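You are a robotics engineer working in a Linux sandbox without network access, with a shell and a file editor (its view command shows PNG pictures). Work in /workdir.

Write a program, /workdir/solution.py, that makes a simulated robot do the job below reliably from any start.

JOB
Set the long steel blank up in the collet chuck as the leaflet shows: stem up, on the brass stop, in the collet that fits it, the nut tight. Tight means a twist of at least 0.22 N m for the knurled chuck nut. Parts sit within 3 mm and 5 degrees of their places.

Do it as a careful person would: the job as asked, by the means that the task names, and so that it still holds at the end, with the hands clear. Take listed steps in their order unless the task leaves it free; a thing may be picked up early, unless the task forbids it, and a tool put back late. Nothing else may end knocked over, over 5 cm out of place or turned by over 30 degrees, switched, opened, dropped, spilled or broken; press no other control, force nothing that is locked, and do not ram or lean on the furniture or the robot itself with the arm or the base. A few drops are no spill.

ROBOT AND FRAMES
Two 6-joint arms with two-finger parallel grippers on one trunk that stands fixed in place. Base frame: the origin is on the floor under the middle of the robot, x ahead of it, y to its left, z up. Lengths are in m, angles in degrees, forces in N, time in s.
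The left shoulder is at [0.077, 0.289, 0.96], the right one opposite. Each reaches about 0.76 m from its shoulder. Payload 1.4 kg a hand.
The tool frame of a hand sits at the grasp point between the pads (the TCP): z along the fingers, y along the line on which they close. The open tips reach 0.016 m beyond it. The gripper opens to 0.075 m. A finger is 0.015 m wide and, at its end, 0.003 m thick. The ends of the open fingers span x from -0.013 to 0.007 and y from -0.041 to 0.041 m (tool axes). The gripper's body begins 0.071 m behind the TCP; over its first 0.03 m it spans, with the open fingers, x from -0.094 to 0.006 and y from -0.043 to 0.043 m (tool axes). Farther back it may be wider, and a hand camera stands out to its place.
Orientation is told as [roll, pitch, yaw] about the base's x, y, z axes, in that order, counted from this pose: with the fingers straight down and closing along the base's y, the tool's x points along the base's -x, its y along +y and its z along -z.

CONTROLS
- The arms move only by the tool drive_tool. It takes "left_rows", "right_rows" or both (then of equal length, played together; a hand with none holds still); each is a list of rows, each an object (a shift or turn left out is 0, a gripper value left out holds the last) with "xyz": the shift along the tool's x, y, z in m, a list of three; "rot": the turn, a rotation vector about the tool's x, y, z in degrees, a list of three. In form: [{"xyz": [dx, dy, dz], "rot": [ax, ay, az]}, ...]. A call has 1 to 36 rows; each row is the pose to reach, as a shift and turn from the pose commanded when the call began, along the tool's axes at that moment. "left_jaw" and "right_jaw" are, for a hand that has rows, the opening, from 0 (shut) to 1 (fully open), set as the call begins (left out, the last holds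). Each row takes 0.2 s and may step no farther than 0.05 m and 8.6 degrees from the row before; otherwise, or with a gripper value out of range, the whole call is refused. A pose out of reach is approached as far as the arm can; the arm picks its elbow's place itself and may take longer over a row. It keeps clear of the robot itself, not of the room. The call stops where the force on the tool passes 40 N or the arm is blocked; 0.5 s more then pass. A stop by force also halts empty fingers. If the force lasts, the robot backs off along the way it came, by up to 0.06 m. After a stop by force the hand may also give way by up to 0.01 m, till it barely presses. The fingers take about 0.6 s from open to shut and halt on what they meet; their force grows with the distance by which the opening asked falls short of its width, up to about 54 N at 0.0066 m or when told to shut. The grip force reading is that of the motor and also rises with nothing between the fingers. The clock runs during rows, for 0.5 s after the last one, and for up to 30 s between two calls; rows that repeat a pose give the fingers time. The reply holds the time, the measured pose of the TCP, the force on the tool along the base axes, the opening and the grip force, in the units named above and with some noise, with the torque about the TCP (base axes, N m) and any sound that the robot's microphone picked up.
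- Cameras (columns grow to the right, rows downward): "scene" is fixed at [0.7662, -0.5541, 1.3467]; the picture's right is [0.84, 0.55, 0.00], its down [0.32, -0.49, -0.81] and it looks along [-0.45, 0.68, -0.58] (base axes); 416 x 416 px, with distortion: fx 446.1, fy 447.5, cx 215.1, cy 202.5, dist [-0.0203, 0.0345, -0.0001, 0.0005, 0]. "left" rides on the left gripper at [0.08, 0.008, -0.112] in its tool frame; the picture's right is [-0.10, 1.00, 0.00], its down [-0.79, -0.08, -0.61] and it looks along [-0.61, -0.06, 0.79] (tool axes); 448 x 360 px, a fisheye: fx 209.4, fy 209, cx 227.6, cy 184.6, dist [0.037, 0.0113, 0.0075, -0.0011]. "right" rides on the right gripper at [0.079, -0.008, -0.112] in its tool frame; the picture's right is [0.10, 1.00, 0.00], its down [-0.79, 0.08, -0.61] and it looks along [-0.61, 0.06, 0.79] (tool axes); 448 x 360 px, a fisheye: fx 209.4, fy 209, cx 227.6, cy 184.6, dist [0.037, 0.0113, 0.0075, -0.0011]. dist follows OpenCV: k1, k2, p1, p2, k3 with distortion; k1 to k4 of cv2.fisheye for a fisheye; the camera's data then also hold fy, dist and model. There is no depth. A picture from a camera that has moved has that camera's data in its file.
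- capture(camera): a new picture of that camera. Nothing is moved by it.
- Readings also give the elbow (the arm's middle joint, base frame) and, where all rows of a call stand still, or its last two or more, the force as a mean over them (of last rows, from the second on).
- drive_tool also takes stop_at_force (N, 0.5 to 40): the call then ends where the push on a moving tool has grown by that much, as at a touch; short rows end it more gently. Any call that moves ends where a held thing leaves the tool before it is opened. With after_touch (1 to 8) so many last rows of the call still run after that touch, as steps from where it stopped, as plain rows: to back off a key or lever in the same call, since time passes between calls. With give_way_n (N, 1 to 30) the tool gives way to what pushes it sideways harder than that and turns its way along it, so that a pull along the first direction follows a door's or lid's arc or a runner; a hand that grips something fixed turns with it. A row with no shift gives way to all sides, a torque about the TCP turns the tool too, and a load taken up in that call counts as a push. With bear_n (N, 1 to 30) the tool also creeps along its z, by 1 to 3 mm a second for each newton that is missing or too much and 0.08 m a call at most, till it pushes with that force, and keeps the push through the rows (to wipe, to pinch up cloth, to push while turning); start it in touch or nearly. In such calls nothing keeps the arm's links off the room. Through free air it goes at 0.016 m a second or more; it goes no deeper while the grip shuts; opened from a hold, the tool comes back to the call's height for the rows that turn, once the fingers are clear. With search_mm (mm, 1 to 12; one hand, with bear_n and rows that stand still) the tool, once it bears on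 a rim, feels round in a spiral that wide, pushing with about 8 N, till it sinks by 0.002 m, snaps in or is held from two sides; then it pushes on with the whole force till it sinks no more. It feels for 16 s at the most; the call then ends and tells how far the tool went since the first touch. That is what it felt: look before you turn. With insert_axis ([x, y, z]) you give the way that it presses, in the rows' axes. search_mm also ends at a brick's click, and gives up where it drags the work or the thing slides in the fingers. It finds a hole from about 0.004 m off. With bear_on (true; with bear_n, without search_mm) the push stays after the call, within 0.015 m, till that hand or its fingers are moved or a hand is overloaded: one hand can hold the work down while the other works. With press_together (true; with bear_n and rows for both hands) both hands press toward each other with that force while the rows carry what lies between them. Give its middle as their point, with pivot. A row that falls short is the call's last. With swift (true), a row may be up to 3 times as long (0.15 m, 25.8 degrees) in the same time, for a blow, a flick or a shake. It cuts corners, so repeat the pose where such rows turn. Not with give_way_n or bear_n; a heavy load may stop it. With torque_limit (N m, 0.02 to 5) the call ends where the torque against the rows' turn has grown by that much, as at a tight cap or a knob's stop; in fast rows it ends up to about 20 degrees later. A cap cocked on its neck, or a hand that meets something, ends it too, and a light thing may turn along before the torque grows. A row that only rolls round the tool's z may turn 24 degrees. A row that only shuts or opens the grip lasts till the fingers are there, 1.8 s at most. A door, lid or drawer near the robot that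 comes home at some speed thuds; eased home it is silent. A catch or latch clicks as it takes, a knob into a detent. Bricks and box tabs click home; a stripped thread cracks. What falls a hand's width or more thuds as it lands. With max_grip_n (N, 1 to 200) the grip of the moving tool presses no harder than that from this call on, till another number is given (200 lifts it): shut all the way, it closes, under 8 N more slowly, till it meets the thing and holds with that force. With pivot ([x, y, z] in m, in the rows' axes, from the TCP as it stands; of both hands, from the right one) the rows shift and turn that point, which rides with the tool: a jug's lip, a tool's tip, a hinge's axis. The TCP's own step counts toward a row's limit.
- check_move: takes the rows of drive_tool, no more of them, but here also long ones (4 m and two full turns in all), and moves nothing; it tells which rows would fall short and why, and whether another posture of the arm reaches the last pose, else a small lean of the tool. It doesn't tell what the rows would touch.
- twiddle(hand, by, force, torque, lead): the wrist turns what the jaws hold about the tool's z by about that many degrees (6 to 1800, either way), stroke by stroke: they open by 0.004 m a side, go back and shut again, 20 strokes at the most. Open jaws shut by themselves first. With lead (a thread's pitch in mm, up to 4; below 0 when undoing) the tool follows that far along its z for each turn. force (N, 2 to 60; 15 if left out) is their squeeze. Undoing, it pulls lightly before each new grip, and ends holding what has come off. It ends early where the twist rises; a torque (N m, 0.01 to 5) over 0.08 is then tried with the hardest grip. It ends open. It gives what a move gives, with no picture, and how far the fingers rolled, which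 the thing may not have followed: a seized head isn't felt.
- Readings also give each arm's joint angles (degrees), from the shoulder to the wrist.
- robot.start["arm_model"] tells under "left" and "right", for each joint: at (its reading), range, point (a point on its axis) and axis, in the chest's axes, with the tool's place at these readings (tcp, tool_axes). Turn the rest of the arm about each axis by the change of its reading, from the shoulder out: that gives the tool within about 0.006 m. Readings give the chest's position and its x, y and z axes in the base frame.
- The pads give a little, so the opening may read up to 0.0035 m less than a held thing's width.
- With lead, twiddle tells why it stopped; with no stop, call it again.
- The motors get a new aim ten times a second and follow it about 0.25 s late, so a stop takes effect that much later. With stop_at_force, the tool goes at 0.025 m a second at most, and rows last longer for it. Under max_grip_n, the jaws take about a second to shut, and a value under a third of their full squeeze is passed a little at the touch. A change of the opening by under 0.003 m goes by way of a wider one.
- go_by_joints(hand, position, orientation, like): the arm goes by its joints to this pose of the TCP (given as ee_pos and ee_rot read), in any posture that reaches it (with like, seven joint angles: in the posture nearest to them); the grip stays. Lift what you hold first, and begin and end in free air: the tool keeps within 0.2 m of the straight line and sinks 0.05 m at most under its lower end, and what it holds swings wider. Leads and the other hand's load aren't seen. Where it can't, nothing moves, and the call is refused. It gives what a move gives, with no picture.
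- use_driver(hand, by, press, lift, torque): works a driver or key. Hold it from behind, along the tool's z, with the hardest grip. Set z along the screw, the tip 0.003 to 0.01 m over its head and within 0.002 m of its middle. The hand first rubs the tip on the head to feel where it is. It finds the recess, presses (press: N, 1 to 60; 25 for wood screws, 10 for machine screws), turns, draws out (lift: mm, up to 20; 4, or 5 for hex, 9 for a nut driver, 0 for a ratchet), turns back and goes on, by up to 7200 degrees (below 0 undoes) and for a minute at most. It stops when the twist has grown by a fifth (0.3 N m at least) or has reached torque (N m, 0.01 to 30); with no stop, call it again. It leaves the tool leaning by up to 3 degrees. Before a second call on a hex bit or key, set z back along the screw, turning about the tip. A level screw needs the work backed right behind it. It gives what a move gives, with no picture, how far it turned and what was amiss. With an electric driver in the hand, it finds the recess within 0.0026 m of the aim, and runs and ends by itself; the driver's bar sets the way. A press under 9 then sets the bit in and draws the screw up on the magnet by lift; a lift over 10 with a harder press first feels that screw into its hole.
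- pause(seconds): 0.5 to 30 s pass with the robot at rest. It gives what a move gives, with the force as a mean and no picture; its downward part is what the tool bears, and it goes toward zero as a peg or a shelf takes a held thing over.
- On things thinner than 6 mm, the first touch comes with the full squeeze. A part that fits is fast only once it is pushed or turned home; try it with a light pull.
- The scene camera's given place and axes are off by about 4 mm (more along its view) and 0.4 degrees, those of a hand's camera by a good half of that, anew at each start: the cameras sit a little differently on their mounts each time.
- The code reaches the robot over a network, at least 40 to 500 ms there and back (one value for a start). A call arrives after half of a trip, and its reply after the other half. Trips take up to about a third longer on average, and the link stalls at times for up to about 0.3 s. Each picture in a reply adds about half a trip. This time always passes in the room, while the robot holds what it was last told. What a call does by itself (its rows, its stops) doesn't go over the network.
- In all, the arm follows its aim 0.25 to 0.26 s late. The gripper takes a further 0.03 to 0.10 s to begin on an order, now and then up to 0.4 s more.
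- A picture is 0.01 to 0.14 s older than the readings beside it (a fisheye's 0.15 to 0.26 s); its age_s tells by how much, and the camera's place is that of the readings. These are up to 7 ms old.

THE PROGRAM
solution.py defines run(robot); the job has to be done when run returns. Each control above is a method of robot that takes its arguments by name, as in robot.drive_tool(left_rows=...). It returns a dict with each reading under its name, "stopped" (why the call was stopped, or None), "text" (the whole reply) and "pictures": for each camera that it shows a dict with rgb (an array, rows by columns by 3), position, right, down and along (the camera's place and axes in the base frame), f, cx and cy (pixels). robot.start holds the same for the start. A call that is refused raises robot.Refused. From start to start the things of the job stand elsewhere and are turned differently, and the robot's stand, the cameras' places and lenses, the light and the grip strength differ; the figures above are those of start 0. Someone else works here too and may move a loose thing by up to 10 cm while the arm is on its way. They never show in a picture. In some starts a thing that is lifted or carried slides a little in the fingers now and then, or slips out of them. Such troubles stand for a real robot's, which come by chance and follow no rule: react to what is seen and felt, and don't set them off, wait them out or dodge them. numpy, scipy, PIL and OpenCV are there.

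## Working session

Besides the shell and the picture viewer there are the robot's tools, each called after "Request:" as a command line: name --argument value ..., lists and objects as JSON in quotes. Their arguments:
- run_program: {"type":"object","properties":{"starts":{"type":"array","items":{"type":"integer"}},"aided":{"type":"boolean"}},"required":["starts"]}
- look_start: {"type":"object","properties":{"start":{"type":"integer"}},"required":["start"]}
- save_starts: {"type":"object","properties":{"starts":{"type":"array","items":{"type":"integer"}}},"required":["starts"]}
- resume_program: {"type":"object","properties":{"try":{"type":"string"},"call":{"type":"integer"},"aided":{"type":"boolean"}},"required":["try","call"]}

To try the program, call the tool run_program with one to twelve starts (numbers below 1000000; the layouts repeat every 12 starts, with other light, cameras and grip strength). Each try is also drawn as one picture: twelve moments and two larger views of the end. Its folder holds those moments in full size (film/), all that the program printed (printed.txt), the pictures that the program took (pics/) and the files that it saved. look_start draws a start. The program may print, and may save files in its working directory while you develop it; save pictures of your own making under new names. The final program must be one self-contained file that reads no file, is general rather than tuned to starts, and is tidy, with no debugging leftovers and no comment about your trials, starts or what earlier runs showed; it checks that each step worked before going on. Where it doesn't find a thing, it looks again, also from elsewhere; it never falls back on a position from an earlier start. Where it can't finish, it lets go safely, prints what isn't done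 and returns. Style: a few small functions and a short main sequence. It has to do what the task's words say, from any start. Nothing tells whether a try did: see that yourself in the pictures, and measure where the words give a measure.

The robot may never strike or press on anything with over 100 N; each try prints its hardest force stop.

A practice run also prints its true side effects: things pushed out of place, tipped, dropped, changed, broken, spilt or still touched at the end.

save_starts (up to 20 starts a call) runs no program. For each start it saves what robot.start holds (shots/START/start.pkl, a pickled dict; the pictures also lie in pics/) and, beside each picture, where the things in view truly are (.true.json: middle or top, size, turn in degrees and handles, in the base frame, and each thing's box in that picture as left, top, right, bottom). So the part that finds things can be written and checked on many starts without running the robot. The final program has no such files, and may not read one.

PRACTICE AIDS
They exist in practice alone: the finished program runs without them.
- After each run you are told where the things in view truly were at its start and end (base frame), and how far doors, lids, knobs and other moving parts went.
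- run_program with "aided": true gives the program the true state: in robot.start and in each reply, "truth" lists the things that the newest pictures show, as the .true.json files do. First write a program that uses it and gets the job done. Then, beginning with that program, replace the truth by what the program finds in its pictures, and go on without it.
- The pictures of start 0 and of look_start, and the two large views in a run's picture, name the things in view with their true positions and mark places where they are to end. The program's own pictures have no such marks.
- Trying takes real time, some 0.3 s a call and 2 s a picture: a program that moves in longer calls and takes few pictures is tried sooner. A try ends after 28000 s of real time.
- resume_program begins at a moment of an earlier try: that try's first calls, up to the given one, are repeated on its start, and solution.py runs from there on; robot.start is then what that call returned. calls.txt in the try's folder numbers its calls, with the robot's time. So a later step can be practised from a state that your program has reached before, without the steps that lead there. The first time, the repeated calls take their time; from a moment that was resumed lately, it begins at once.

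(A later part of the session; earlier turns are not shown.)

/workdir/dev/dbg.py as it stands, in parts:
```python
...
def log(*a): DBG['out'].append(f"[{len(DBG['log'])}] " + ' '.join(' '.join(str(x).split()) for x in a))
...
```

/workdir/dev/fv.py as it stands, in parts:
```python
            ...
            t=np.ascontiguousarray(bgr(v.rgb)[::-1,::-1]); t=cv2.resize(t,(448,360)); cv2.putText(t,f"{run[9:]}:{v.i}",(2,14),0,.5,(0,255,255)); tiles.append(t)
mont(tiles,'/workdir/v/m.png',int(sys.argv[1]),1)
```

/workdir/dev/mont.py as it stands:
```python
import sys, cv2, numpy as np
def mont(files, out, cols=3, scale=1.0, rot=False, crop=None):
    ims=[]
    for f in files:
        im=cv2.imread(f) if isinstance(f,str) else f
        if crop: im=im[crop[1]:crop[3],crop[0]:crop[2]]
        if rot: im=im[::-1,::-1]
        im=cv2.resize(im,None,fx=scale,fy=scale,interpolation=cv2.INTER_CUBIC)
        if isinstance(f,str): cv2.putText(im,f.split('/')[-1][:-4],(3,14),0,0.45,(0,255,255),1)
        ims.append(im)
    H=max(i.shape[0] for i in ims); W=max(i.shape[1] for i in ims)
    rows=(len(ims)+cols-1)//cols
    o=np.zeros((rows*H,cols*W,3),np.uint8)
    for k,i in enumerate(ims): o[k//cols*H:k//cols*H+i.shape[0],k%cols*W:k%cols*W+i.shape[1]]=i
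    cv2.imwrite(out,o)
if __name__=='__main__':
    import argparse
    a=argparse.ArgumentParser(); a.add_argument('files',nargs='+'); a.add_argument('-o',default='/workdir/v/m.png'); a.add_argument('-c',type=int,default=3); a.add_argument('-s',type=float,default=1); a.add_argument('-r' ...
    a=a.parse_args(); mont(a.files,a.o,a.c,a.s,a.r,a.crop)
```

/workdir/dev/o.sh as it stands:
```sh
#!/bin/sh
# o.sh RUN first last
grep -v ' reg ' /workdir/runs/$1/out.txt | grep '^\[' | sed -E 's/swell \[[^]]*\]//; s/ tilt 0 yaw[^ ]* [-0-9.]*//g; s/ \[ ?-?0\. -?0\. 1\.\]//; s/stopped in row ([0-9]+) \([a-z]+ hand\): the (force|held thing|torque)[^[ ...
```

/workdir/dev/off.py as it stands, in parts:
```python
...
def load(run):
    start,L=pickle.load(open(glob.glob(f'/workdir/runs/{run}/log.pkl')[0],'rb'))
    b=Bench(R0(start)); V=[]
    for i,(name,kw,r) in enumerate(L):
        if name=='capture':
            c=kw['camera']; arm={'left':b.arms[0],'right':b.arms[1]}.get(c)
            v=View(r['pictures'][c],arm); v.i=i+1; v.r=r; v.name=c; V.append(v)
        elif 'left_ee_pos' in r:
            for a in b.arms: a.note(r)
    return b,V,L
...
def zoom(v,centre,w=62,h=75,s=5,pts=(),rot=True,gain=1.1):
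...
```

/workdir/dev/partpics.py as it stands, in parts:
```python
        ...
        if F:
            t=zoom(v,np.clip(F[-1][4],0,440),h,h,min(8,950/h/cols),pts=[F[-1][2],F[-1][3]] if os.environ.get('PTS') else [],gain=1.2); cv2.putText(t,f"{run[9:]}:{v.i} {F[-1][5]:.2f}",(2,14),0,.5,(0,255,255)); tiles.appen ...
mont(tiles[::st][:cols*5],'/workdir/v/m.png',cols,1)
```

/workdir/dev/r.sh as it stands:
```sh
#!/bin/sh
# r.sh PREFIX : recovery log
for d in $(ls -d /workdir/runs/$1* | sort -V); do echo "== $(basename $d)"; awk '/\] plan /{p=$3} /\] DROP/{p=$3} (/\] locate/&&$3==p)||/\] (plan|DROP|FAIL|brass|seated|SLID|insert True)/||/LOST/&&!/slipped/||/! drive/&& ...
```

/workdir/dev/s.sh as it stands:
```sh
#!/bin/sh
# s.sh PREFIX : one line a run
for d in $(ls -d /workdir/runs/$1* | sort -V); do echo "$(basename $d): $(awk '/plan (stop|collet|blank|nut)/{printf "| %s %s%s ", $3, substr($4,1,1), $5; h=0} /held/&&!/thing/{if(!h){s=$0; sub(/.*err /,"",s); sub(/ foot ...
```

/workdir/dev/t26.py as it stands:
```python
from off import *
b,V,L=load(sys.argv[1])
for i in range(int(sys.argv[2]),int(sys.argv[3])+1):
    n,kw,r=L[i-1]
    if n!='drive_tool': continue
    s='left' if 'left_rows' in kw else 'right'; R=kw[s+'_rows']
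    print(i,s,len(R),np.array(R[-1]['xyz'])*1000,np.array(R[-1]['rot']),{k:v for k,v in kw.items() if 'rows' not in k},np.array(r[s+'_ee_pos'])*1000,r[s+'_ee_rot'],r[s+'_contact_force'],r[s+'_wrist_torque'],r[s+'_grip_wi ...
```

```bash
cd /workdir/dev; sh s.sh 028; for r in 33 43 44 37; do sh r.sh 028_start$r; done
```

```text
028_start33: | stop l5 LOST[39] | stop l5 [-0.3 0.6 -0.1] tilt 0.1 0 | collet l0 [-0.9 0.6 1.1] tilt 0.1 0 | blank l30 [ 2.2 -2. -1.2] tilt 1.0 1 ![147] BLOCK[147] | blank l-55 LOST[193] | blank l60 LOST[216] | blank l-55 LOST[244] | blank l55 LOST[266] | blank l-55 LOST[297] | blank l-55 LOST[321] | blank l60 LOST[341] | blank l-55 LOST[366] 
028_start37: | stop l5 [-1.1 0.8 -0.6] tilt 0.2 0 | collet l15 LOST[70] | collet l10 ![96] LOST[97] | collet l-90 LOST[130] | collet l-55 [-0.1 -0.5 1. ] tilt 0.6 1 | blank r35 SLID[232] [0.2 0.4 0.8] tilt 0.5 1 | nut l25 [ 0.7 -2.1 0.1] tilt 0.3 1 
028_start38: | stop r0 [ 0.7 1.1 -0.5] tilt 0.5 0 | collet r15 [0.1 0.1 1.1] tilt 0.9 0 | blank r40 [0.2 0.2 1.3] tilt 0.2 1 | nut l0 [ 0.9 1.7 -0.7] tilt 1.6 1 
028_start39: | stop r50 [ 0.4 0.6 -0.4] tilt 0.3 0 | collet l0 [ 0.3 -0.2 -0.5] tilt 0.1 1 | blank r30 [-0.6 -1.8 0.8] tilt 0.5 0 | nut l0 [-0.4 0.3 0.4] tilt 1.4 1 
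028_start40: | stop l20 [ 0.6 0.6 -0. ] tilt 0.0 1 | collet l15 [0.1 0.8 0.9] tilt 0.3 1 | blank r40 [-0. -1.2 0.2] tilt 0.5 1 ![150] BLOCK[150] | nut l10 [0.9 0.8 0.8] tilt 0.5 1 
028_start41: | stop r0 [0.6 0.4 0.6] tilt 0.1 0 | collet l0 [-0.5 2. 1.1] tilt 0.5 1 | blank r25 [-0.2 0.5 1.1] tilt 0.3 0 | nut l0 [0.7 2.1 0.5] tilt 0.7 1 
028_start42: | stop l0 [ 0.3 1.9 -0.4] tilt 0.3 1 | collet l0 [0.7 1.6 0.5] tilt 0.1 0 | blank l0 [1.1 1. 0. ] tilt 0.4 1 | nut l0 [ 2.1 1.3 -0.7] tilt 0.7 0 
028_start43: | stop l0 [-0.9 0.5 -0.9] tilt 0.3 0 | collet l0 [-0.5 -0.1 0.5] tilt 0.4 2 | blank r35 [-0.3 -0.2 0.6] tilt 0.2 0 | blank l65 LOST[226] | blank l75 LOST[308] 
028_start44: | stop r0 [ 1.1 2. -0.6] tilt 0.4 0 | collet l40 ![119] LOST[120] | collet l130 LOST[141] | collet l130 LOST[161] | collet l125 | collet l130 | collet r-45 [1.3 0.8 2.2] tilt 0.3 2 | blank r25 SLID[268] [1.6 0.8 0. ] tilt 1.9 1 | nut l0 [ 1.4 1. -1.1] tilt 1.2 1 
028_start45: | stop l5 LOST[40] | stop l10 [ 0.1 0.9 -1. ] tilt 0.5 1 | collet l0 [0.1 2. 1.1] tilt 0.5 1 | blank l30 [ 0.5 0.5 -1.3] tilt 0.1 1 | nut r50 [ 0.1 1.5 -0. ] tilt 0.6 0 
028_start46: | stop l0 [-0.2 -0.2 -1.6] tilt 0.6 1 | collet l0 [0.3 0.3 0.1] tilt 0.4 1 | blank l20 [-1.2 1.3 0.9] tilt 0.4 1 | nut r50 [-0. 0.3 -0.1] tilt 0.1 0 
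028_start47: | stop l5 [ 1.4 0.6 -0.2] tilt 0.4 1 | collet l10 [1.6 1.1 0.8] tilt 0.5 0 | blank r40 [ 0.9 -0.5 -0.1] tilt 0.3 1 | nut l30 [ 2.9 -0. 0.6] tilt 0.6 1 
== 028_start33
[32] plan stop left 5 [0.66 0.33] roll 0 spare 18 
[39] LOST the stop is not where it was
[50] locate stop 0.73 [499.4 109.9 735.9] [0.01 0.02 1. ] stop:[498. 111. 735.] tilt 0
[50] plan stop left 5 [0.34 0.01] roll -1 spare 18 
[70] held stop err [-0.3 0.6 -0.1] tilt 0.1 0
[86] brass 1.0 [ 0.03 -0.03 1. ]
[86] plan collet left 0 [0.16 0. ] roll 1 spare 18 
[105] held collet err [-0.9 0.6 1.1] tilt 0.1 0
[118] seated? collet -0.4
[118] plan blank left 30 [2.01 0. ] roll -1 spare 18 
[143] held blank err [ 2.2 -2. -1.2] tilt 1.0 1
[147] ! drive_tool stopped in row 7 (left hand): the force on the tool changed by as much as was asked; the commanded po
[147] insert True [ 6.5 -6.23 83.34] [-1.4 1.3 -0.8]
[159] seated? blank inf
[170] locate blank 0 [401.7 5.7 817. ] [-0.02 0.01 1. ] blank:[396. 77. 736.] tilt 90
[183] locate blank 0.71 [397.6 77.4 735.5] [ 0.62 0.78 -0.02] blank:[396. 77. 736.] tilt 90
[183] plan blank left -55 [6.62 2.44] roll 0 spare 18 
[193] LOST the blank is not where it was
[206] locate blank 0.61 [399.9 77.6 734.3] [0.59 0.8 0.06] blank:[396. 77. 736.] tilt 90
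[206] plan blank left 60 [5.72 1.71] roll 0 spare 18 
[216] LOST the blank is not where it was
[221] seated? blank inf
[233] locate blank 0.7 [397.5 78.5 736.9] [ 0.66 0.75 -0.06] blank:[396. 77. 736.] tilt 90
[233] plan blank left -55 [6.79 2.62] roll 0 spare 18 
[244] LOST the blank is not where it was
[256] locate blank 0.56 [400.1 77. 730.6] [0.59 0.8 0.12] blank:[396. 77. 736.] tilt 90
[256] plan blank left 55 [5.88 2.21] roll 0 spare 18 
[266] LOST the blank is not where it was
[271] seated? blank inf
[283] locate blank 0.75 [398.6 78.5 735.7] [ 0.64 0.77 -0.04] blank:[396. 77. 736.] tilt 90
[283] plan blank left -55 [6.52 2.35] roll 0 spare 18 
[297] LOST the blank is not where it was
[310] locate blank 0.62 [398.3 77.8 736.4] [ 0.64 0.77 -0.02] blank:[396. 77. 736.] tilt 90
[310] plan blank left -55 [6.43 2.25] roll 0 spare 18 
[321] LOST the blank is not where it was
[334] locate blank 0.62 [399.6 77.2 734. ] [0.59 0.8 0.07] blank:[396. 77. 736.] tilt 90
[334] plan blank left 60 [5.82 1.82] roll 0 spare 18 
[341] LOST the blank is not where it was
[346] seated? blank inf
[358] locate blank 0.75 [397.5 78.5 736.8] [ 0.65 0.76 -0.05] blank:[396. 77. 736.] tilt 90
[358] plan blank left -55 [6.67 2.49] roll 0 spare 18 
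[366] LOST the blank is not where it was
== 028_start43
[33] plan stop left 0 [0.45 0.35] roll 0 spare 18 
[54] held stop err [-0.9 0.5 -0.9] tilt 0.3 0
[64] brass 1.0 [ 0.02 -0.04 1. ]
[64] plan collet left 0 [0.06 0.04] roll 0 spare 18 
[83] held collet err [-0.5 -0.1 0.5] tilt 0.4 2
[95] seated? collet 0.1
[95] plan blank right 35 [2.33 0. ] roll 0 spare 18 
[146] held blank err [-0.3 -0.2 0.6] tilt 0.2 0
[161] seated? blank inf
[172] locate blank 0.1 [393.4 9.5 815.9] [0.01 0.01 1. ] blank:[396. 9. 812.] tilt 0
[184] locate blank 0.38 [393.4 9.5 815.9] [0.01 0.01 1. ] blank:[396. 9. 812.] tilt 0
[195] locate blank 0.12 [393.4 9.5 815.9] [0.01 0.01 1. ] blank:[396. 9. 812.] tilt 0
[207] locate blank 0.21 [393.4 9.5 815.9] [0.01 0.01 1. ] blank:[396. 9. 812.] tilt 0
[219] locate blank 0.47 [390.5 212.9 723.5] [ 0.65 -0.76 0.03] blank:[396. 9. 812.] tilt 0
[219] plan blank left 65 [15.66 6.47] roll 0 spare 9 ('VIA', ([[ 0.3 , -0.17, 0.94], [ 0.46, 0.09, 0.72]]))
[226] LOST the blank is not where it was
[238] locate blank 0.32 [390.5 212.9 723.5] [ 0.65 -0.76 0.03] blank:[396. 9. 812.] tilt 0
[252] locate blank 0.31 [390.5 212.9 723.5] [ 0.65 -0.76 0.03] blank:[396. 9. 812.] tilt 0
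[265] locate blank 0.23 [390.5 212.9 723.5] [ 0.65 -0.76 0.03] blank:[396. 9. 812.] tilt 0
[277] locate blank 0.23 [390.5 212.9 723.5] [ 0.65 -0.76 0.03] blank:[396. 9. 812.] tilt 0
[289] locate blank 0.32 [390.5 212.9 723.5] [ 0.65 -0.76 0.03] blank:[396. 9. 812.] tilt 0
[301] locate blank 0.43 [389.4 214.2 723.4] [ 0.66 -0.75 0.03] blank:[396. 9. 812.] tilt 0
[301] plan blank left 75 [16.89 7.25] roll 0 spare 9 ('VIA', ([[-0.5 , -0.87, 0. ], [ 0.55, 0.14, 0.73]]))
[308] LOST the blank is not where it was
[319] locate blank 0.27 [389.4 214.2 723.4] [ 0.66 -0.75 0.03] blank:[396. 9. 812.] tilt 0
[333] locate blank 0.23 [389.4 214.2 723.4] [ 0.66 -0.75 0.03] blank:[396. 9. 812.] tilt 0
[346] locate blank 0.26 [389.4 214.2 723.4] [ 0.66 -0.75 0.03] blank:[396. 9. 812.] tilt 0
[361] locate blank 0.3 [389.4 214.2 723.4] [ 0.66 -0.75 0.03] blank:[396. 9. 812.] tilt 0
[374] locate blank 0.26 [389.4 214.2 723.4] [ 0.66 -0.75 0.03] blank:[396. 9. 812.] tilt 0
[389] locate blank 0.21 [389.4 214.2 723.4] [ 0.66 -0.75 0.03] blank:[396. 9. 812.] tilt 0
[403] locate blank 0.28 [389.4 214.2 723.4] [ 0.66 -0.75 0.03] blank:[396. 9. 812.] tilt 0
[417] locate blank 0.2 [389.4 214.2 723.4] [ 0.66 -0.75 0.03] blank:[396. 9. 812.] tilt 0
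== 028_start44
[33] plan stop right 0 [0.16 0.02] roll 0 spare 18 
[77] held stop err [ 1.1 2. -0.6] tilt 0.4 0
[93] brass 1.0 [-0.04 -0.03 1. ]
[93] plan collet left 40 [2.67 0. ] roll -1 spare 18 
[132] locate collet 0.7 [653.4 10.7 729.4] [ 0.98 -0.14 0.13] collet:[658. 24. 731.] tilt 81
[132] plan collet left 130 [11.99 1.61] roll 0 spare 18 ('VIA', ([[-0. , -1. , -0.03], [ 0.43, 0.12, 0.73]]))
[141] LOST the collet is not where it was
[152] locate collet 0.7 [653.2 9.7 728.5] [ 0.98 -0.14 0.12] collet:[658. 24. 731.] tilt 81
[152] plan collet left 130 [11.86 1.48] roll 0 spare 18 ('VIA', ([[-0. , -1. , -0.03], [ 0.43, 0.12, 0.73]]))
[161] LOST the collet is not where it was
[172] locate collet 0.7 [652.6 10.1 729.8] [ 0.98 -0.16 0.13] collet:[658. 24. 731.] tilt 81
[172] plan collet left 125 [11.88 2.25] roll 0 spare 18 ('VIA', ([[-0. , -1. , 0.05], [ 0.43, 0.12, 0.73]]))
[178] plan collet left 130 [12.24 1.86] roll 0 spare 18 ('VIA', ([[-0. , -1. , -0.03], [ 0.43, 0.12, 0.73]]))
[215] locate collet 0.76 [428.8 107.6 732. ] [-0.01 -0.99 0.15] collet:[432. 120. 731.] tilt 81
[215] plan collet right -45 [3.89 0.4 ] roll 0 spare 18 
[238] held collet err [1.3 0.8 2.2] tilt 0.3 2
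[249] seated? collet 1.6
[249] plan blank right 25 [1.67 0. ] roll -1 spare 18 
[268] SLID
[268] held blank err [1.6 0.8 0. ] tilt 1.9 1
[283] seated? blank 0.3
[283] plan nut left 0 [0.04 0.03] roll 0 spare 18 
[309] held nut err [ 1.4 1. -1.1] tilt 1.2 1
[319] seated? nut 0.8
== 028_start37
[33] plan stop left 5 [0.52 0. ] roll 0 spare 18 
[50] held stop err [-1.1 0.8 -0.6] tilt 0.2 0
[63] brass 1.0 [ 0.04 -0.06 1. ]
[63] plan collet left 15 [1. 0.] roll 0 spare 18 
[70] LOST the collet is not where it was
[81] locate collet 0.9 [529.1 101.6 738.1] [-0. 0.01 1. ] collet:[513. 113. 738.] tilt 0
[81] plan collet left 10 [0.67 0. ] roll 0 spare 18 
[111] locate collet 0.74 [527. 118. 731.4] [0.06 0.99 0.12] collet:[510. 130. 731.] tilt 81
[111] plan collet left -90 [9.55 0.75] roll 0 spare 18 ('VIA', ([[-0.86, -0.5 , 0.14], [ 0.44, 0.13, 0.73]]))
[130] LOST the collet is not where it was
[141] locate collet 0.65 [520.4 118.3 728.9] [-0.27 0.95 0.13] collet:[503. 130. 731.] tilt 82
[141] plan collet left -55 [8.54 4.29] roll 20 spare 18 
[167] held collet err [-0.1 -0.5 1. ] tilt 0.6 1
[178] seated? collet 0.4
[178] plan blank right 35 [2.34 0. ] roll -1 spare 18 
[232] SLID
[232] held blank err [0.2 0.4 0.8] tilt 0.5 1
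[253] seated? blank 1.8
[253] plan nut left 25 [1.69 0.03] roll 0 spare 18 
[278] held nut err [ 0.7 -2.1 0.1] tilt 0.3 1
[290] seated? nut 0.4
```

```bash
cd /workdir/dev; sh o.sh 028_start43 95 161 | grep -v conform | grep -v 'spot' | cut -c1-120 | tail -22; echo; sh o.sh 028_start33 138 159 | cut -c1-140; python3 t26.py 028_start33 139 157 | cut -c1-170; grep -h 'seated?' -B1 ../runs/02[78]*/out.txt | grep 'fit ' | awk '{printf "%s:%s ", substr($3,1,1), $4}'
```

```text
[140] fit blank 0.65 mid [596. -6.1 771. ] d [-4.1 -1.1 -1.5 -0.3 -0.2]  blank:[599. -9. 772.]
[140] miss [ 0.61 -0.26 0.66]
[141] width 11.1
[146] fit blank 0.69 mid [392.4 13.3 870.4] d [ 0.5 0. -0.5 -0. 0.7]  blank:[394. 12. 870.]
[146] fit blank 0.71 mid [392. 12.9 870.6] d [-0.1 -0. -0.4 0. 0.1]  blank:[394. 12. 870.]
[146] held blank err [-0.3 -0.2 0.6] tilt 0.2 0 foot [ -1.4 3.1 108.1]
[149] fit blank 0.68 mid [392.8 10.4 853.9] d [-0.2 -0.1 -0.4 -0. 1. ]  blank:[395. 10. 853.]
[149] fit blank 0.69 mid [392.8 10.3 854. ] d [-0.4 -0.1 -0.4 -0. 0.4]  blank:[395. 10. 853.]
[149] held blank err [-0.6 -0.8 1. ] tilt 0.4 0 foot [-0.8 0.3 91.5]
[149] miss [ 0.81 -0.33 0.53]
[152] fit blank 0.7 mid [392.8 10.2 854.1] d [-0.4 -0.1 -0.4 -0. 0.8]  blank:[395. 10. 853.]
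[152] fit blank 0.68 mid [392.8 10.2 854.1] d [-0.4 -0.1 -0.4 -0. 0.4]  blank:[395. 10. 853.]
[152] held blank err [-0.5 -0.9 1.1] tilt 0.5 0 foot [-0.7 0.2 91.6]
[152] miss [ 0.78 -0.2 0.44]
[155] fit blank 0.71 mid [394. 10. 854.6] d [-0.3 -0.1 -0.4 -0. 0.9]  blank:[396. 9. 854.]
[155] fit blank 0.74 mid [394. 10. 854.6] d [-0.4 -0.1 -0.4 -0. 0.5]  blank:[396. 9. 854.]
[155] held blank err [-0.3 -0.2 0.6] tilt 0.5 0 foot [ 0.5 -0. 92.1]
[155] miss [-0.38 -0.01 -0.12]
[156] insert False [-0.2 -0.55 53.36] [-0.2 0.2 0.7]
[158] truth stop:[395. 9. 755.] collet:[396. 9. 788.] blank:[396. 9. 812.] nut:[473. 155. 733.]
[161] fit blank 0.34 mid [393.4 9.9 812.5] d [ 0.2 -0.1 0. 1.7 -0. ]  blank:[396. 9. 812.]
[161] seated? blank inf

[138] width 10.9
[143] fit blank 0.55 mid [401.5 8.3 871.8] d [-0.1 -0.1 -0.3 0.2 -1.2]  blank:[397. 10. 873.] tilt 1 yaw -53.0
[143] fit blank 0.55 mid [401.4 8.3 871.8] d [-0.1 -0.1 -0.3 0.2 -0.2]  blank:[397. 10. 873.] tilt 1 yaw -53.0
[143] held blank err [ 2.2 -2. -1.2] tilt 1.0 1 foot [ 4.9 -0.8 109.3]
[146] fit blank 0.66 mid [395.8 10.4 853.7] d [-1.9 -0.1 -0.3 0.3 3.5]  blank:[393. 10. 855.] tilt 2 yaw -53.0
[146] fit blank 0.59 mid [397.3 9. 853.7] d [-0.2 -0.2 -0.3 0.1 0.1]  blank:[393. 10. 855.] tilt 2 yaw -53.0
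[146] held blank err [ 2. -1.4 -1.3] tilt 0.4 2 foot [-0.1 0.1 91.2]
[146] miss [ 0.14 -0.11 0.81]
[147] ! drive_tool STOP(7 force) 
[147] insert True [ 6.5 -6.23 83.34] [-1.4 1.3 -0.8]
[150] fit blank 0.87 mid [392.9 13.4 866.7] d [-2.3 0. 1. -0.1 3.5]  blank:[389. 14. 868.] tilt 14 yaw -53.0
[150] fit blank 0.85 mid [394.7 11.7 866.2] d [-0.2 -0.1 0.5 -0.2 0.3]  blank:[389. 14. 868.] tilt 14 yaw -53.0
[150] held blank err [ 3.5 -2.7 -1.8] tilt 0.8 14 foot [ -3. 2.9 103.7]
[153] fit blank 0.85 mid [396.1 10. 857.3] d [-1.6 0. 0.5 -0.2 3. ]  blank:[391. 12. 859.] tilt 13 yaw -53.0
[153] fit blank 0.84 mid [397.5 8.8 857. ] d [-0.2 -0.1 0.3 -0.3 0.3]  blank:[391. 12. 859.] tilt 13 yaw -53.0
[153] held blank err [ 4.3 -3.6 -2. ] tilt 0.3 13 foot [ 0.2 -0.1 94.5]
[153] miss [-0.14 0.12 -2.54]
[154] insert False [ 5.24 -3.85 54.48] [-3.8 2.2 -0.1]
[156] truth stop:[396. 9. 755.] collet:[395. 9. 788.] blank:[396. 77. 736.] tilt 90 yaw -38.0 nut:[685. -32. 733.]
[159] fit blank 0.31 mid [397.1 8.9 806.6] d [ 0. 0. -5.9 -2.2 0.4]  blank:[396. 77. 736.] tilt 90 yaw -38.0
[159] seated? blank inf
139 left 5 [-12.46  -2.03 -21.81] [ 0.   -0.02  0.  ] {} [585.   39.  807.4] [-5.3, -29.3, -22.1] [4.4, -2.0, -2.1] [0.01, -0.03, 0.03] 0.0109 None
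140 left 17 [  26.2   -82.02 -129.35] [2.4  1.   5.36] {} [472.7   8.1 912.3] [-4.7, -28.3, -28.3] [5.0, -2.5, 0.4] [0.01, 0.02, -0.03] 0.0109 None
141 left 9 [ 77.02 -36.01  -4.14] [1.61 0.17 3.81] {} [396.4  10.2 885. ] [-4.2, -28.9, -32.6] [0.7, 0.7, 2.5] [0.03, 0.02, -0.01] 0.0109 None
144 left 5 [11.75 -0.59 13.41] [ 0.31  0.91 -0.32] {'stop_at_force': 22} [392.6  11.  866.8] [-4.5, -27.9, -32.6] [0.1, -1.6, 1.2] [0.03, 0.0, -0.05] 0.0109 None
147 left 13 [18.33  2.72 34.16] [-0.01  0.05 -0.  ] {'stop_at_force': 9} [397.9   6.  858.4] [-4.9, -29.8, -32.3] [-1.4, 1.3, -0.8] [-0.02, -0.03, 0.0] 0.0109 stopped in 
148 left 2 [ -5.37  -0.61 -23.9 ] [-0.35  1.52 -0.14] {} [390.1  13.5 878.7] [-4.2, -27.6, -32.6] [1.2, -0.1, -2.7] [-0.04, 0.0, -0.03] 0.0109 None
151 left 4 [ 2.71  0.03 12.22] [-0.18 -0.82 -0.11] {'stop_at_force': 22} [392.5  10.2 869.9] [-4.2, -28.3, -32.3] [1.2, -0.7, -0.4] [0.02, 0.03, -0.04] 0.0109 None
154 left 14 [20.46  2.79 36.91] [-0.01  0.05 -0.  ] {'stop_at_force': 11} [396.4   7.7 828.7] [-4.3, -29.5, -32.1] [-3.8, 2.2, -0.1] [-0.06, -0.07, -0.03] 0.011 None
155 left 2 [0. 0. 0.] [-0.  0. -0.] {'left_jaw': 0.32} [394.5   9.8 828.7] [-4.2, -28.7, -32.2] [-2.0, 1.4, 1.1] [-0.01, -0.03, -0.01] 0.024 None
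156 left 6 [ -8.52  -1.65 -46.36] [ 0.   -0.04  0.  ] {} [381.   19.9 869.9] [-4.1, -28.4, -32.3] [0.4, 0.5, -1.7] [-0.01, 0.0, 0.01] 0.024 None
157 left 2 [ 16.48   2.04 -14.28] [0.78 0.55 0.66] {'left_jaw': 0.8} [364.9  32.5 875.3] [-4.6, -28.0, -32.9] [1.9, -2.8, -0.4] [0.0, 0.0, 0.01] 0.06 None
c:0.85 b:0.44 n:0.71 c:0.85 b:0.52 n:0.75 c:0.88 b:0.5 n:0.74 c:0.84 b:0.43 n:0.74 c:0.83 b:0.55 n:0.76 c:0.85 b:0.54 n:0.69 c:0.86 b:0.42 n:0.75 c:0.86 b:0.49 n:0.65 c:0.89 b:0.49 n:0.76 c:0.88 b:0.52 n:0.78 c:0.84 b:0.51 n:0.7 c:0.88 b:0.31 b:0.31 b:0.3 b:0.25 c:0.83 b:0.49 n:0.71 c:0.89 b:0.51 n:0.71 c:0.8 b:0.55 n:0.67 c:0.84 b:0.47 n:0.76 c:0.87 b:0.44 n:0.71 c:0.86 b:0.55 n:0.71 c:0.83 b:0.34 c:0.86 b:0.54 n:0.67 c:0.88 b:0.51 n:0.75 c:0.9 b:0.47 n:0.79 c:0.86 b:0.48 n:0.79 
```

```bash
cd /workdir/dev; python3 - <<'E'
import pickle
S,L=pickle.load(open('/workdir/runs/028_start33/log.pkl','rb')); print([t for t in L[142][2]['truth'] if 'blank' in t['name']])
E
cat > t45.py <<'E'
# the blank's first held error along the hand's forward direction
from off import *
import re
for d in sorted(glob.glob('/workdir/runs/02[0278]*')):
    T=open(d+'/out.txt').read().split('\n'); S_,L=pickle.load(open(d+'/log.pkl','rb'))
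    k=[i for i,l in enumerate(T) if '] plan blank' in l]
    if not k: continue
    out=[]; 
    for l in T[k[0]+1:]:
        if '] plan' in l or 'LOST' in l: break
        if '] held blank' in l:
            i=int(l[1:l.index(']')]); e=np.array(re.search(r'err \[(.*?)\]',l).group(1).split(),float); H=L[i-1][2]['est']['hand']; fw=np.cross(H[:3,1],Z)
            out.append((e@fw,e@H[:3,1],e[2],*map(float,l.split('tilt ')[1].split()[:2])))
        if '] insert' in l:
            e=np.array(re.search(r'e \[(.*?)\]',l).group(1).split(),float)
            print(d[-11:],' '.join(T[k[0]].split()[3:5]),np.array(out)[-1].round(1),l.split()[2],np.round([e@fw,e@H[:3,1],e[2]],1)); break
E
python3 t45.py; sh o.sh 028_start33 118 138 | grep 'fit blank\|miss\|conform blank'| tail -22 | cut -c1-100;  grep ' reg ' ../runs/028_start33/out.txt | awk -F'[][]' '$2>118 && $2<155'
```

```text
[{'name': 'long steel blank', 'centre': [0.397, 0.01, 0.873], 'size': [0.012, 0.012, 0.085], 'yaw': -53.0, 'tilt': 1, 'foot_top_z': [0.831, 0.916]}]
/020_start0 left 35 [-1.4  0.1 -1.6  0.2  1. ] False [-1.1  0.1 53.9]
/020_start1 left 45 [-2.5 -0.7  0.1  0.1  0. ] True [ 0.9 -0.5 83.3]
/020_start3 left 35 [-2.1 -0.6 -0.5  0.2  0. ] True [-0.8  0.3 82.4]
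/020_start4 left 45 [-1.2  0.1  0.2  0.2  0. ] False [-1.3 -0.  53.9]
/020_start5 left 30 [-0.8  0.1 -1.4  0.1  0. ] False [-0.1 -0.1 54.2]
/020_start7 left 35 [-3.7  0.4 -0.6  0.2  1. ] False [-1.   0.5 51.6]
/020_start8 left 30 [-1.2  0.3 -1.4  0.2  1. ] False [-0.7 -0.  54.4]
/020_start9 left 30 [-2.6 -0.1 -0.6  0.3  0. ] False [-0.5 -0.7 54. ]
027_start25 right 35 [0.1 0.1 1.2 0.4 0. ] True [-1.  -0.2 81.6]
027_start26 left 40 [-0.4 -0.5 -0.5  0.2  0. ] False [-0.1  0.2 54.4]
027_start27 right 30 [-0.7  0.3  0.5  0.4  0. ] False [-0.6  0.7 54.3]
027_start28 right 35 [-2.7 -0.9  1.3  2.1  2. ] True [ 1.8 -0.1 86.6]
027_start29 right 25 [ 0.5 -0.7  0.6  0.2  1. ] False [ 0.2 -0.  53.6]
027_start30 left 0 [-1.   1.4 -3.   7.1  1. ] True [-1.2 -0.2 83.6]
027_start31 right 35 [-0.8 -0.4  1.   0.1  0. ] False [-0.3  0.1 53.3]
027_start32 right 20 [-0.9 -0.6  2.8  0.2  0. ] False [-0.9  0.  52.8]
027_start34 left 20 [-1.5  0.1 -0.4  0.3  0. ] False [-0.5 -0.2 53.8]
027_start35 right 35 [ 2.3 -1.2 -0.9  0.3  3. ] False [ 0.9 -0.8 53.4]
027_start36 right 30 [-2.7 -1.3  1.8  0.3  1. ] False [-1.7 -0.  52.3]
028_start33 left 30 [ 2.4  0.2 -1.3  0.4  2. ] True [ 9.  -0.7 83.3]
028_start37 right 35 [ 0.1 -0.5  0.9  0.1  1. ] False [-0.4 -0.5 52.8]
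028_start38 right 40 [-0.9 -0.2  0.6  0.2  1. ] False [-0.5 -0.1 52.1]
028_start39 right 30 [-2.  -0.3  1.6  0.4  1. ] False [-0.7 -0.7 53.7]
028_start40 right 40 [-0.5 -0.6 -0.3  0.1  0. ] True [-0.9 -0.4 83.2]
028_start41 right 25 [0.7 0.1 0.7 0.1 0. ] False [ 0.9 -0.6 53.5]
028_start42 left 0 [ 0.9  1.8 -0.1  0.2  0. ] False [ 0.5  0.5 54.2]
028_start43 right 35 [-0.4  0.   0.6  0.5  0. ] False [-0.5 -0.2 53.4]
028_start44 right 25 [1.1 0.2 0.4 0.6 1. ] False [ 0.7 -0.4 55.2]
028_start45 left 30 [-0.1  0.7 -2.1  0.4  1. ] False [ 0.6  0.8 53.7]
028_start46 left 20 [-1.4  0.6 -0.1  0.1  0. ] False [-0.4  0.5 52.4]
028_start47 right 40 [-0.6 -0.8  0.1  0.1  1. ] False [-1.2 -0.4 52.9]
[122] fit blank 0.5 mid [590.2 36.2 772. ] d [-0.8 -1.5 -0.7 -4.3 -6.4]  blank:[587. 38. 772.]
[122] conform blank 14.9 [-0.8 -1.5 -0.7 -4.3 -6.4]
[125] fit blank 0.56 mid [592.8 34.1 769.8] d [ 2.4 -4. -2.8 -0.7 -1.2]  blank:[587. 38. 772.]
[125] conform blank 1.1 [ 2.4 -4. -2.8 -0.7 -1.2]
[125] miss [ 0.61 -1.94 0.84]
[128] fit blank 0.52 mid [592. 34.3 770.5] d [ 1.7 -3.8 -2. -0.3 -0.8]  blank:[587. 38. 772.]
[128] conform blank 0.5 [ 1.7 -3.8 -2. -0.3 -0.8]
[131] fit blank 0.63 mid [591.7 34.8 771.2] d [ 1.4 -3.3 -1.4 -0.1 -0.6]  blank:[587. 38. 772.]
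[131] conform blank 0.3 [ 1.4 -3.3 -1.4 -0.1 -0.6]
[131] miss [-2.05 1.36 -0.04]
[134] fit blank 0.7 mid [591.3 35.1 771.6] d [ 1. -3.1 -1. 0.1 -0.6]  blank:[587. 38. 772.]
[134] conform blank 0.2 [ 1. -3.1 -1. 0.1 -0.6]
[134] miss [1.16 0.01 3.43]
[137] fit blank 0.69 mid [591. 35.4 771.5] d [ 0.7 -2.8 -1.1 0.1 -0.5]  blank:[587. 38. 772.]
[137] conform blank 0.2 [ 0.7 -2.8 -1.1 0.1 -0.5]
[137] miss [-0.84 1.1 0.56]
[122] reg l 6 1.9 0.5 [-0.8 -0.6 -0.4]
[125] reg l 26 2.0 0.4 [-0.8 -0.4 -0.1]
[128] reg l 6 0.9 0.3 [ 0.1 0.4 -0.2]
[131] reg l 6 0.8 0.3 [-0.2 0.1 -0.4]
[134] reg l 6 1.1 0.4 [-0.2 0.2 -0.4]
[137] reg l 6 0.4 0.2 [-0.1 -0. -0.1]
[143] reg l 036 0.9 0.4 [ 0.3 -0. 0.1]
[146] reg l 03 0.6 0.3 [-0.2 -0.3 -0.1]
[150] reg l 03 0.9 0.3 [ 0.1 0.3 -0.3]
[153] reg l 03 0.7 0.2 [ 0.2 0.2 -0.1]
```

```bash
cd /workdir/dev; cat > zf.py <<'E'
# zf.py half cols RUN:first:last ... : zooms on the last fit of each view
from off import *
h,cols=int(sys.argv[1]),int(sys.argv[2]); tiles=[]
for a in sys.argv[3:]:
    run,lo,hi=a.split(':'); b,V,L=load(run)
    for v in V:
        F=v.r.get('fits',[])
        if int(lo)<=v.i<=int(hi) and F:
            t=zoom(v,np.clip(F[-1][4],0,440),h,h,min(8,700/h/cols),pts=[F[-1][2],F[-1][3]],gain=1.3); cv2.putText(t,f"{run[9:]}:{v.i} {F[-1][5]:.2f}",(2,14),0,.5,(0,255,255)); tiles.append(t)
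mont(tiles,'/workdir/v/m.png',cols,1)
E
python3 zf.py 45 4 028_start33:137:159 028_start43:161:161 028_start40:149:149; grep -h 'insert True' -B1 ../runs/02[0278]*/out.txt | sed -E 's/\(.*//' | paste - - - | cut -c1-130 | head -12
```

```text
[126] ! drive_tool stopped in row 6 	[126] insert True [ 0.39 -0.88 83.28] [ 0.3 -0.6 0. ]	--
[118] ! drive_tool stopped in row 6 	[118] insert True [-0.57 1.38 80.83] [-1.5 2.1 -0.1]	--
[163] ! drive_tool stopped in row 5 	[163] insert True [-0.5 0.6 82.4] [-1.7 0.7 -0.7]	--
[101] ! drive_tool stopped in row 9 	[101] insert True [ 0.81 -1.37 56.05] [-2.5 0.6 0.6]	--
[201] ! drive_tool stopped in row 10 	[201] insert True [ 0.37 0.12 72.82] [ 1. 0.4 -3.1]	--
[217] ! drive_tool stopped in row 10 	[217] insert True [ 0.9 -0.37 54.5 ] [-7.1 1.2 7.1]	--
[157] ! drive_tool stopped in row 5 	[157] insert True [-0.73 -0.68 81.59] [ 0.6 0.4 -2.1]	--
[144] ! drive_tool stopped in row 6 	[144] insert True [ 0.95 1.68 86.64] [-3.7 -3.7 -0.2]	--
[129] ! drive_tool stopped in row 6 	[129] insert True [-1.19 -0.4 83.57] [-1.3 -0.2 0.7]	--
[139] ! drive_tool stopped in row 6 	[139] insert True [ 0.78 -0.19 82.85] [-0.8 0.4 0.8]	--
[152] ! drive_tool stopped in row 7 	[152] insert True [-3.27 -0.29 81.53] [-0.7 0.5 1.7]	--
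[162] ! drive_tool stopped in row 7 	[162] insert True [ 4.21 0.18 81.8 ] [-1.2 0.3 1.7]	--
```

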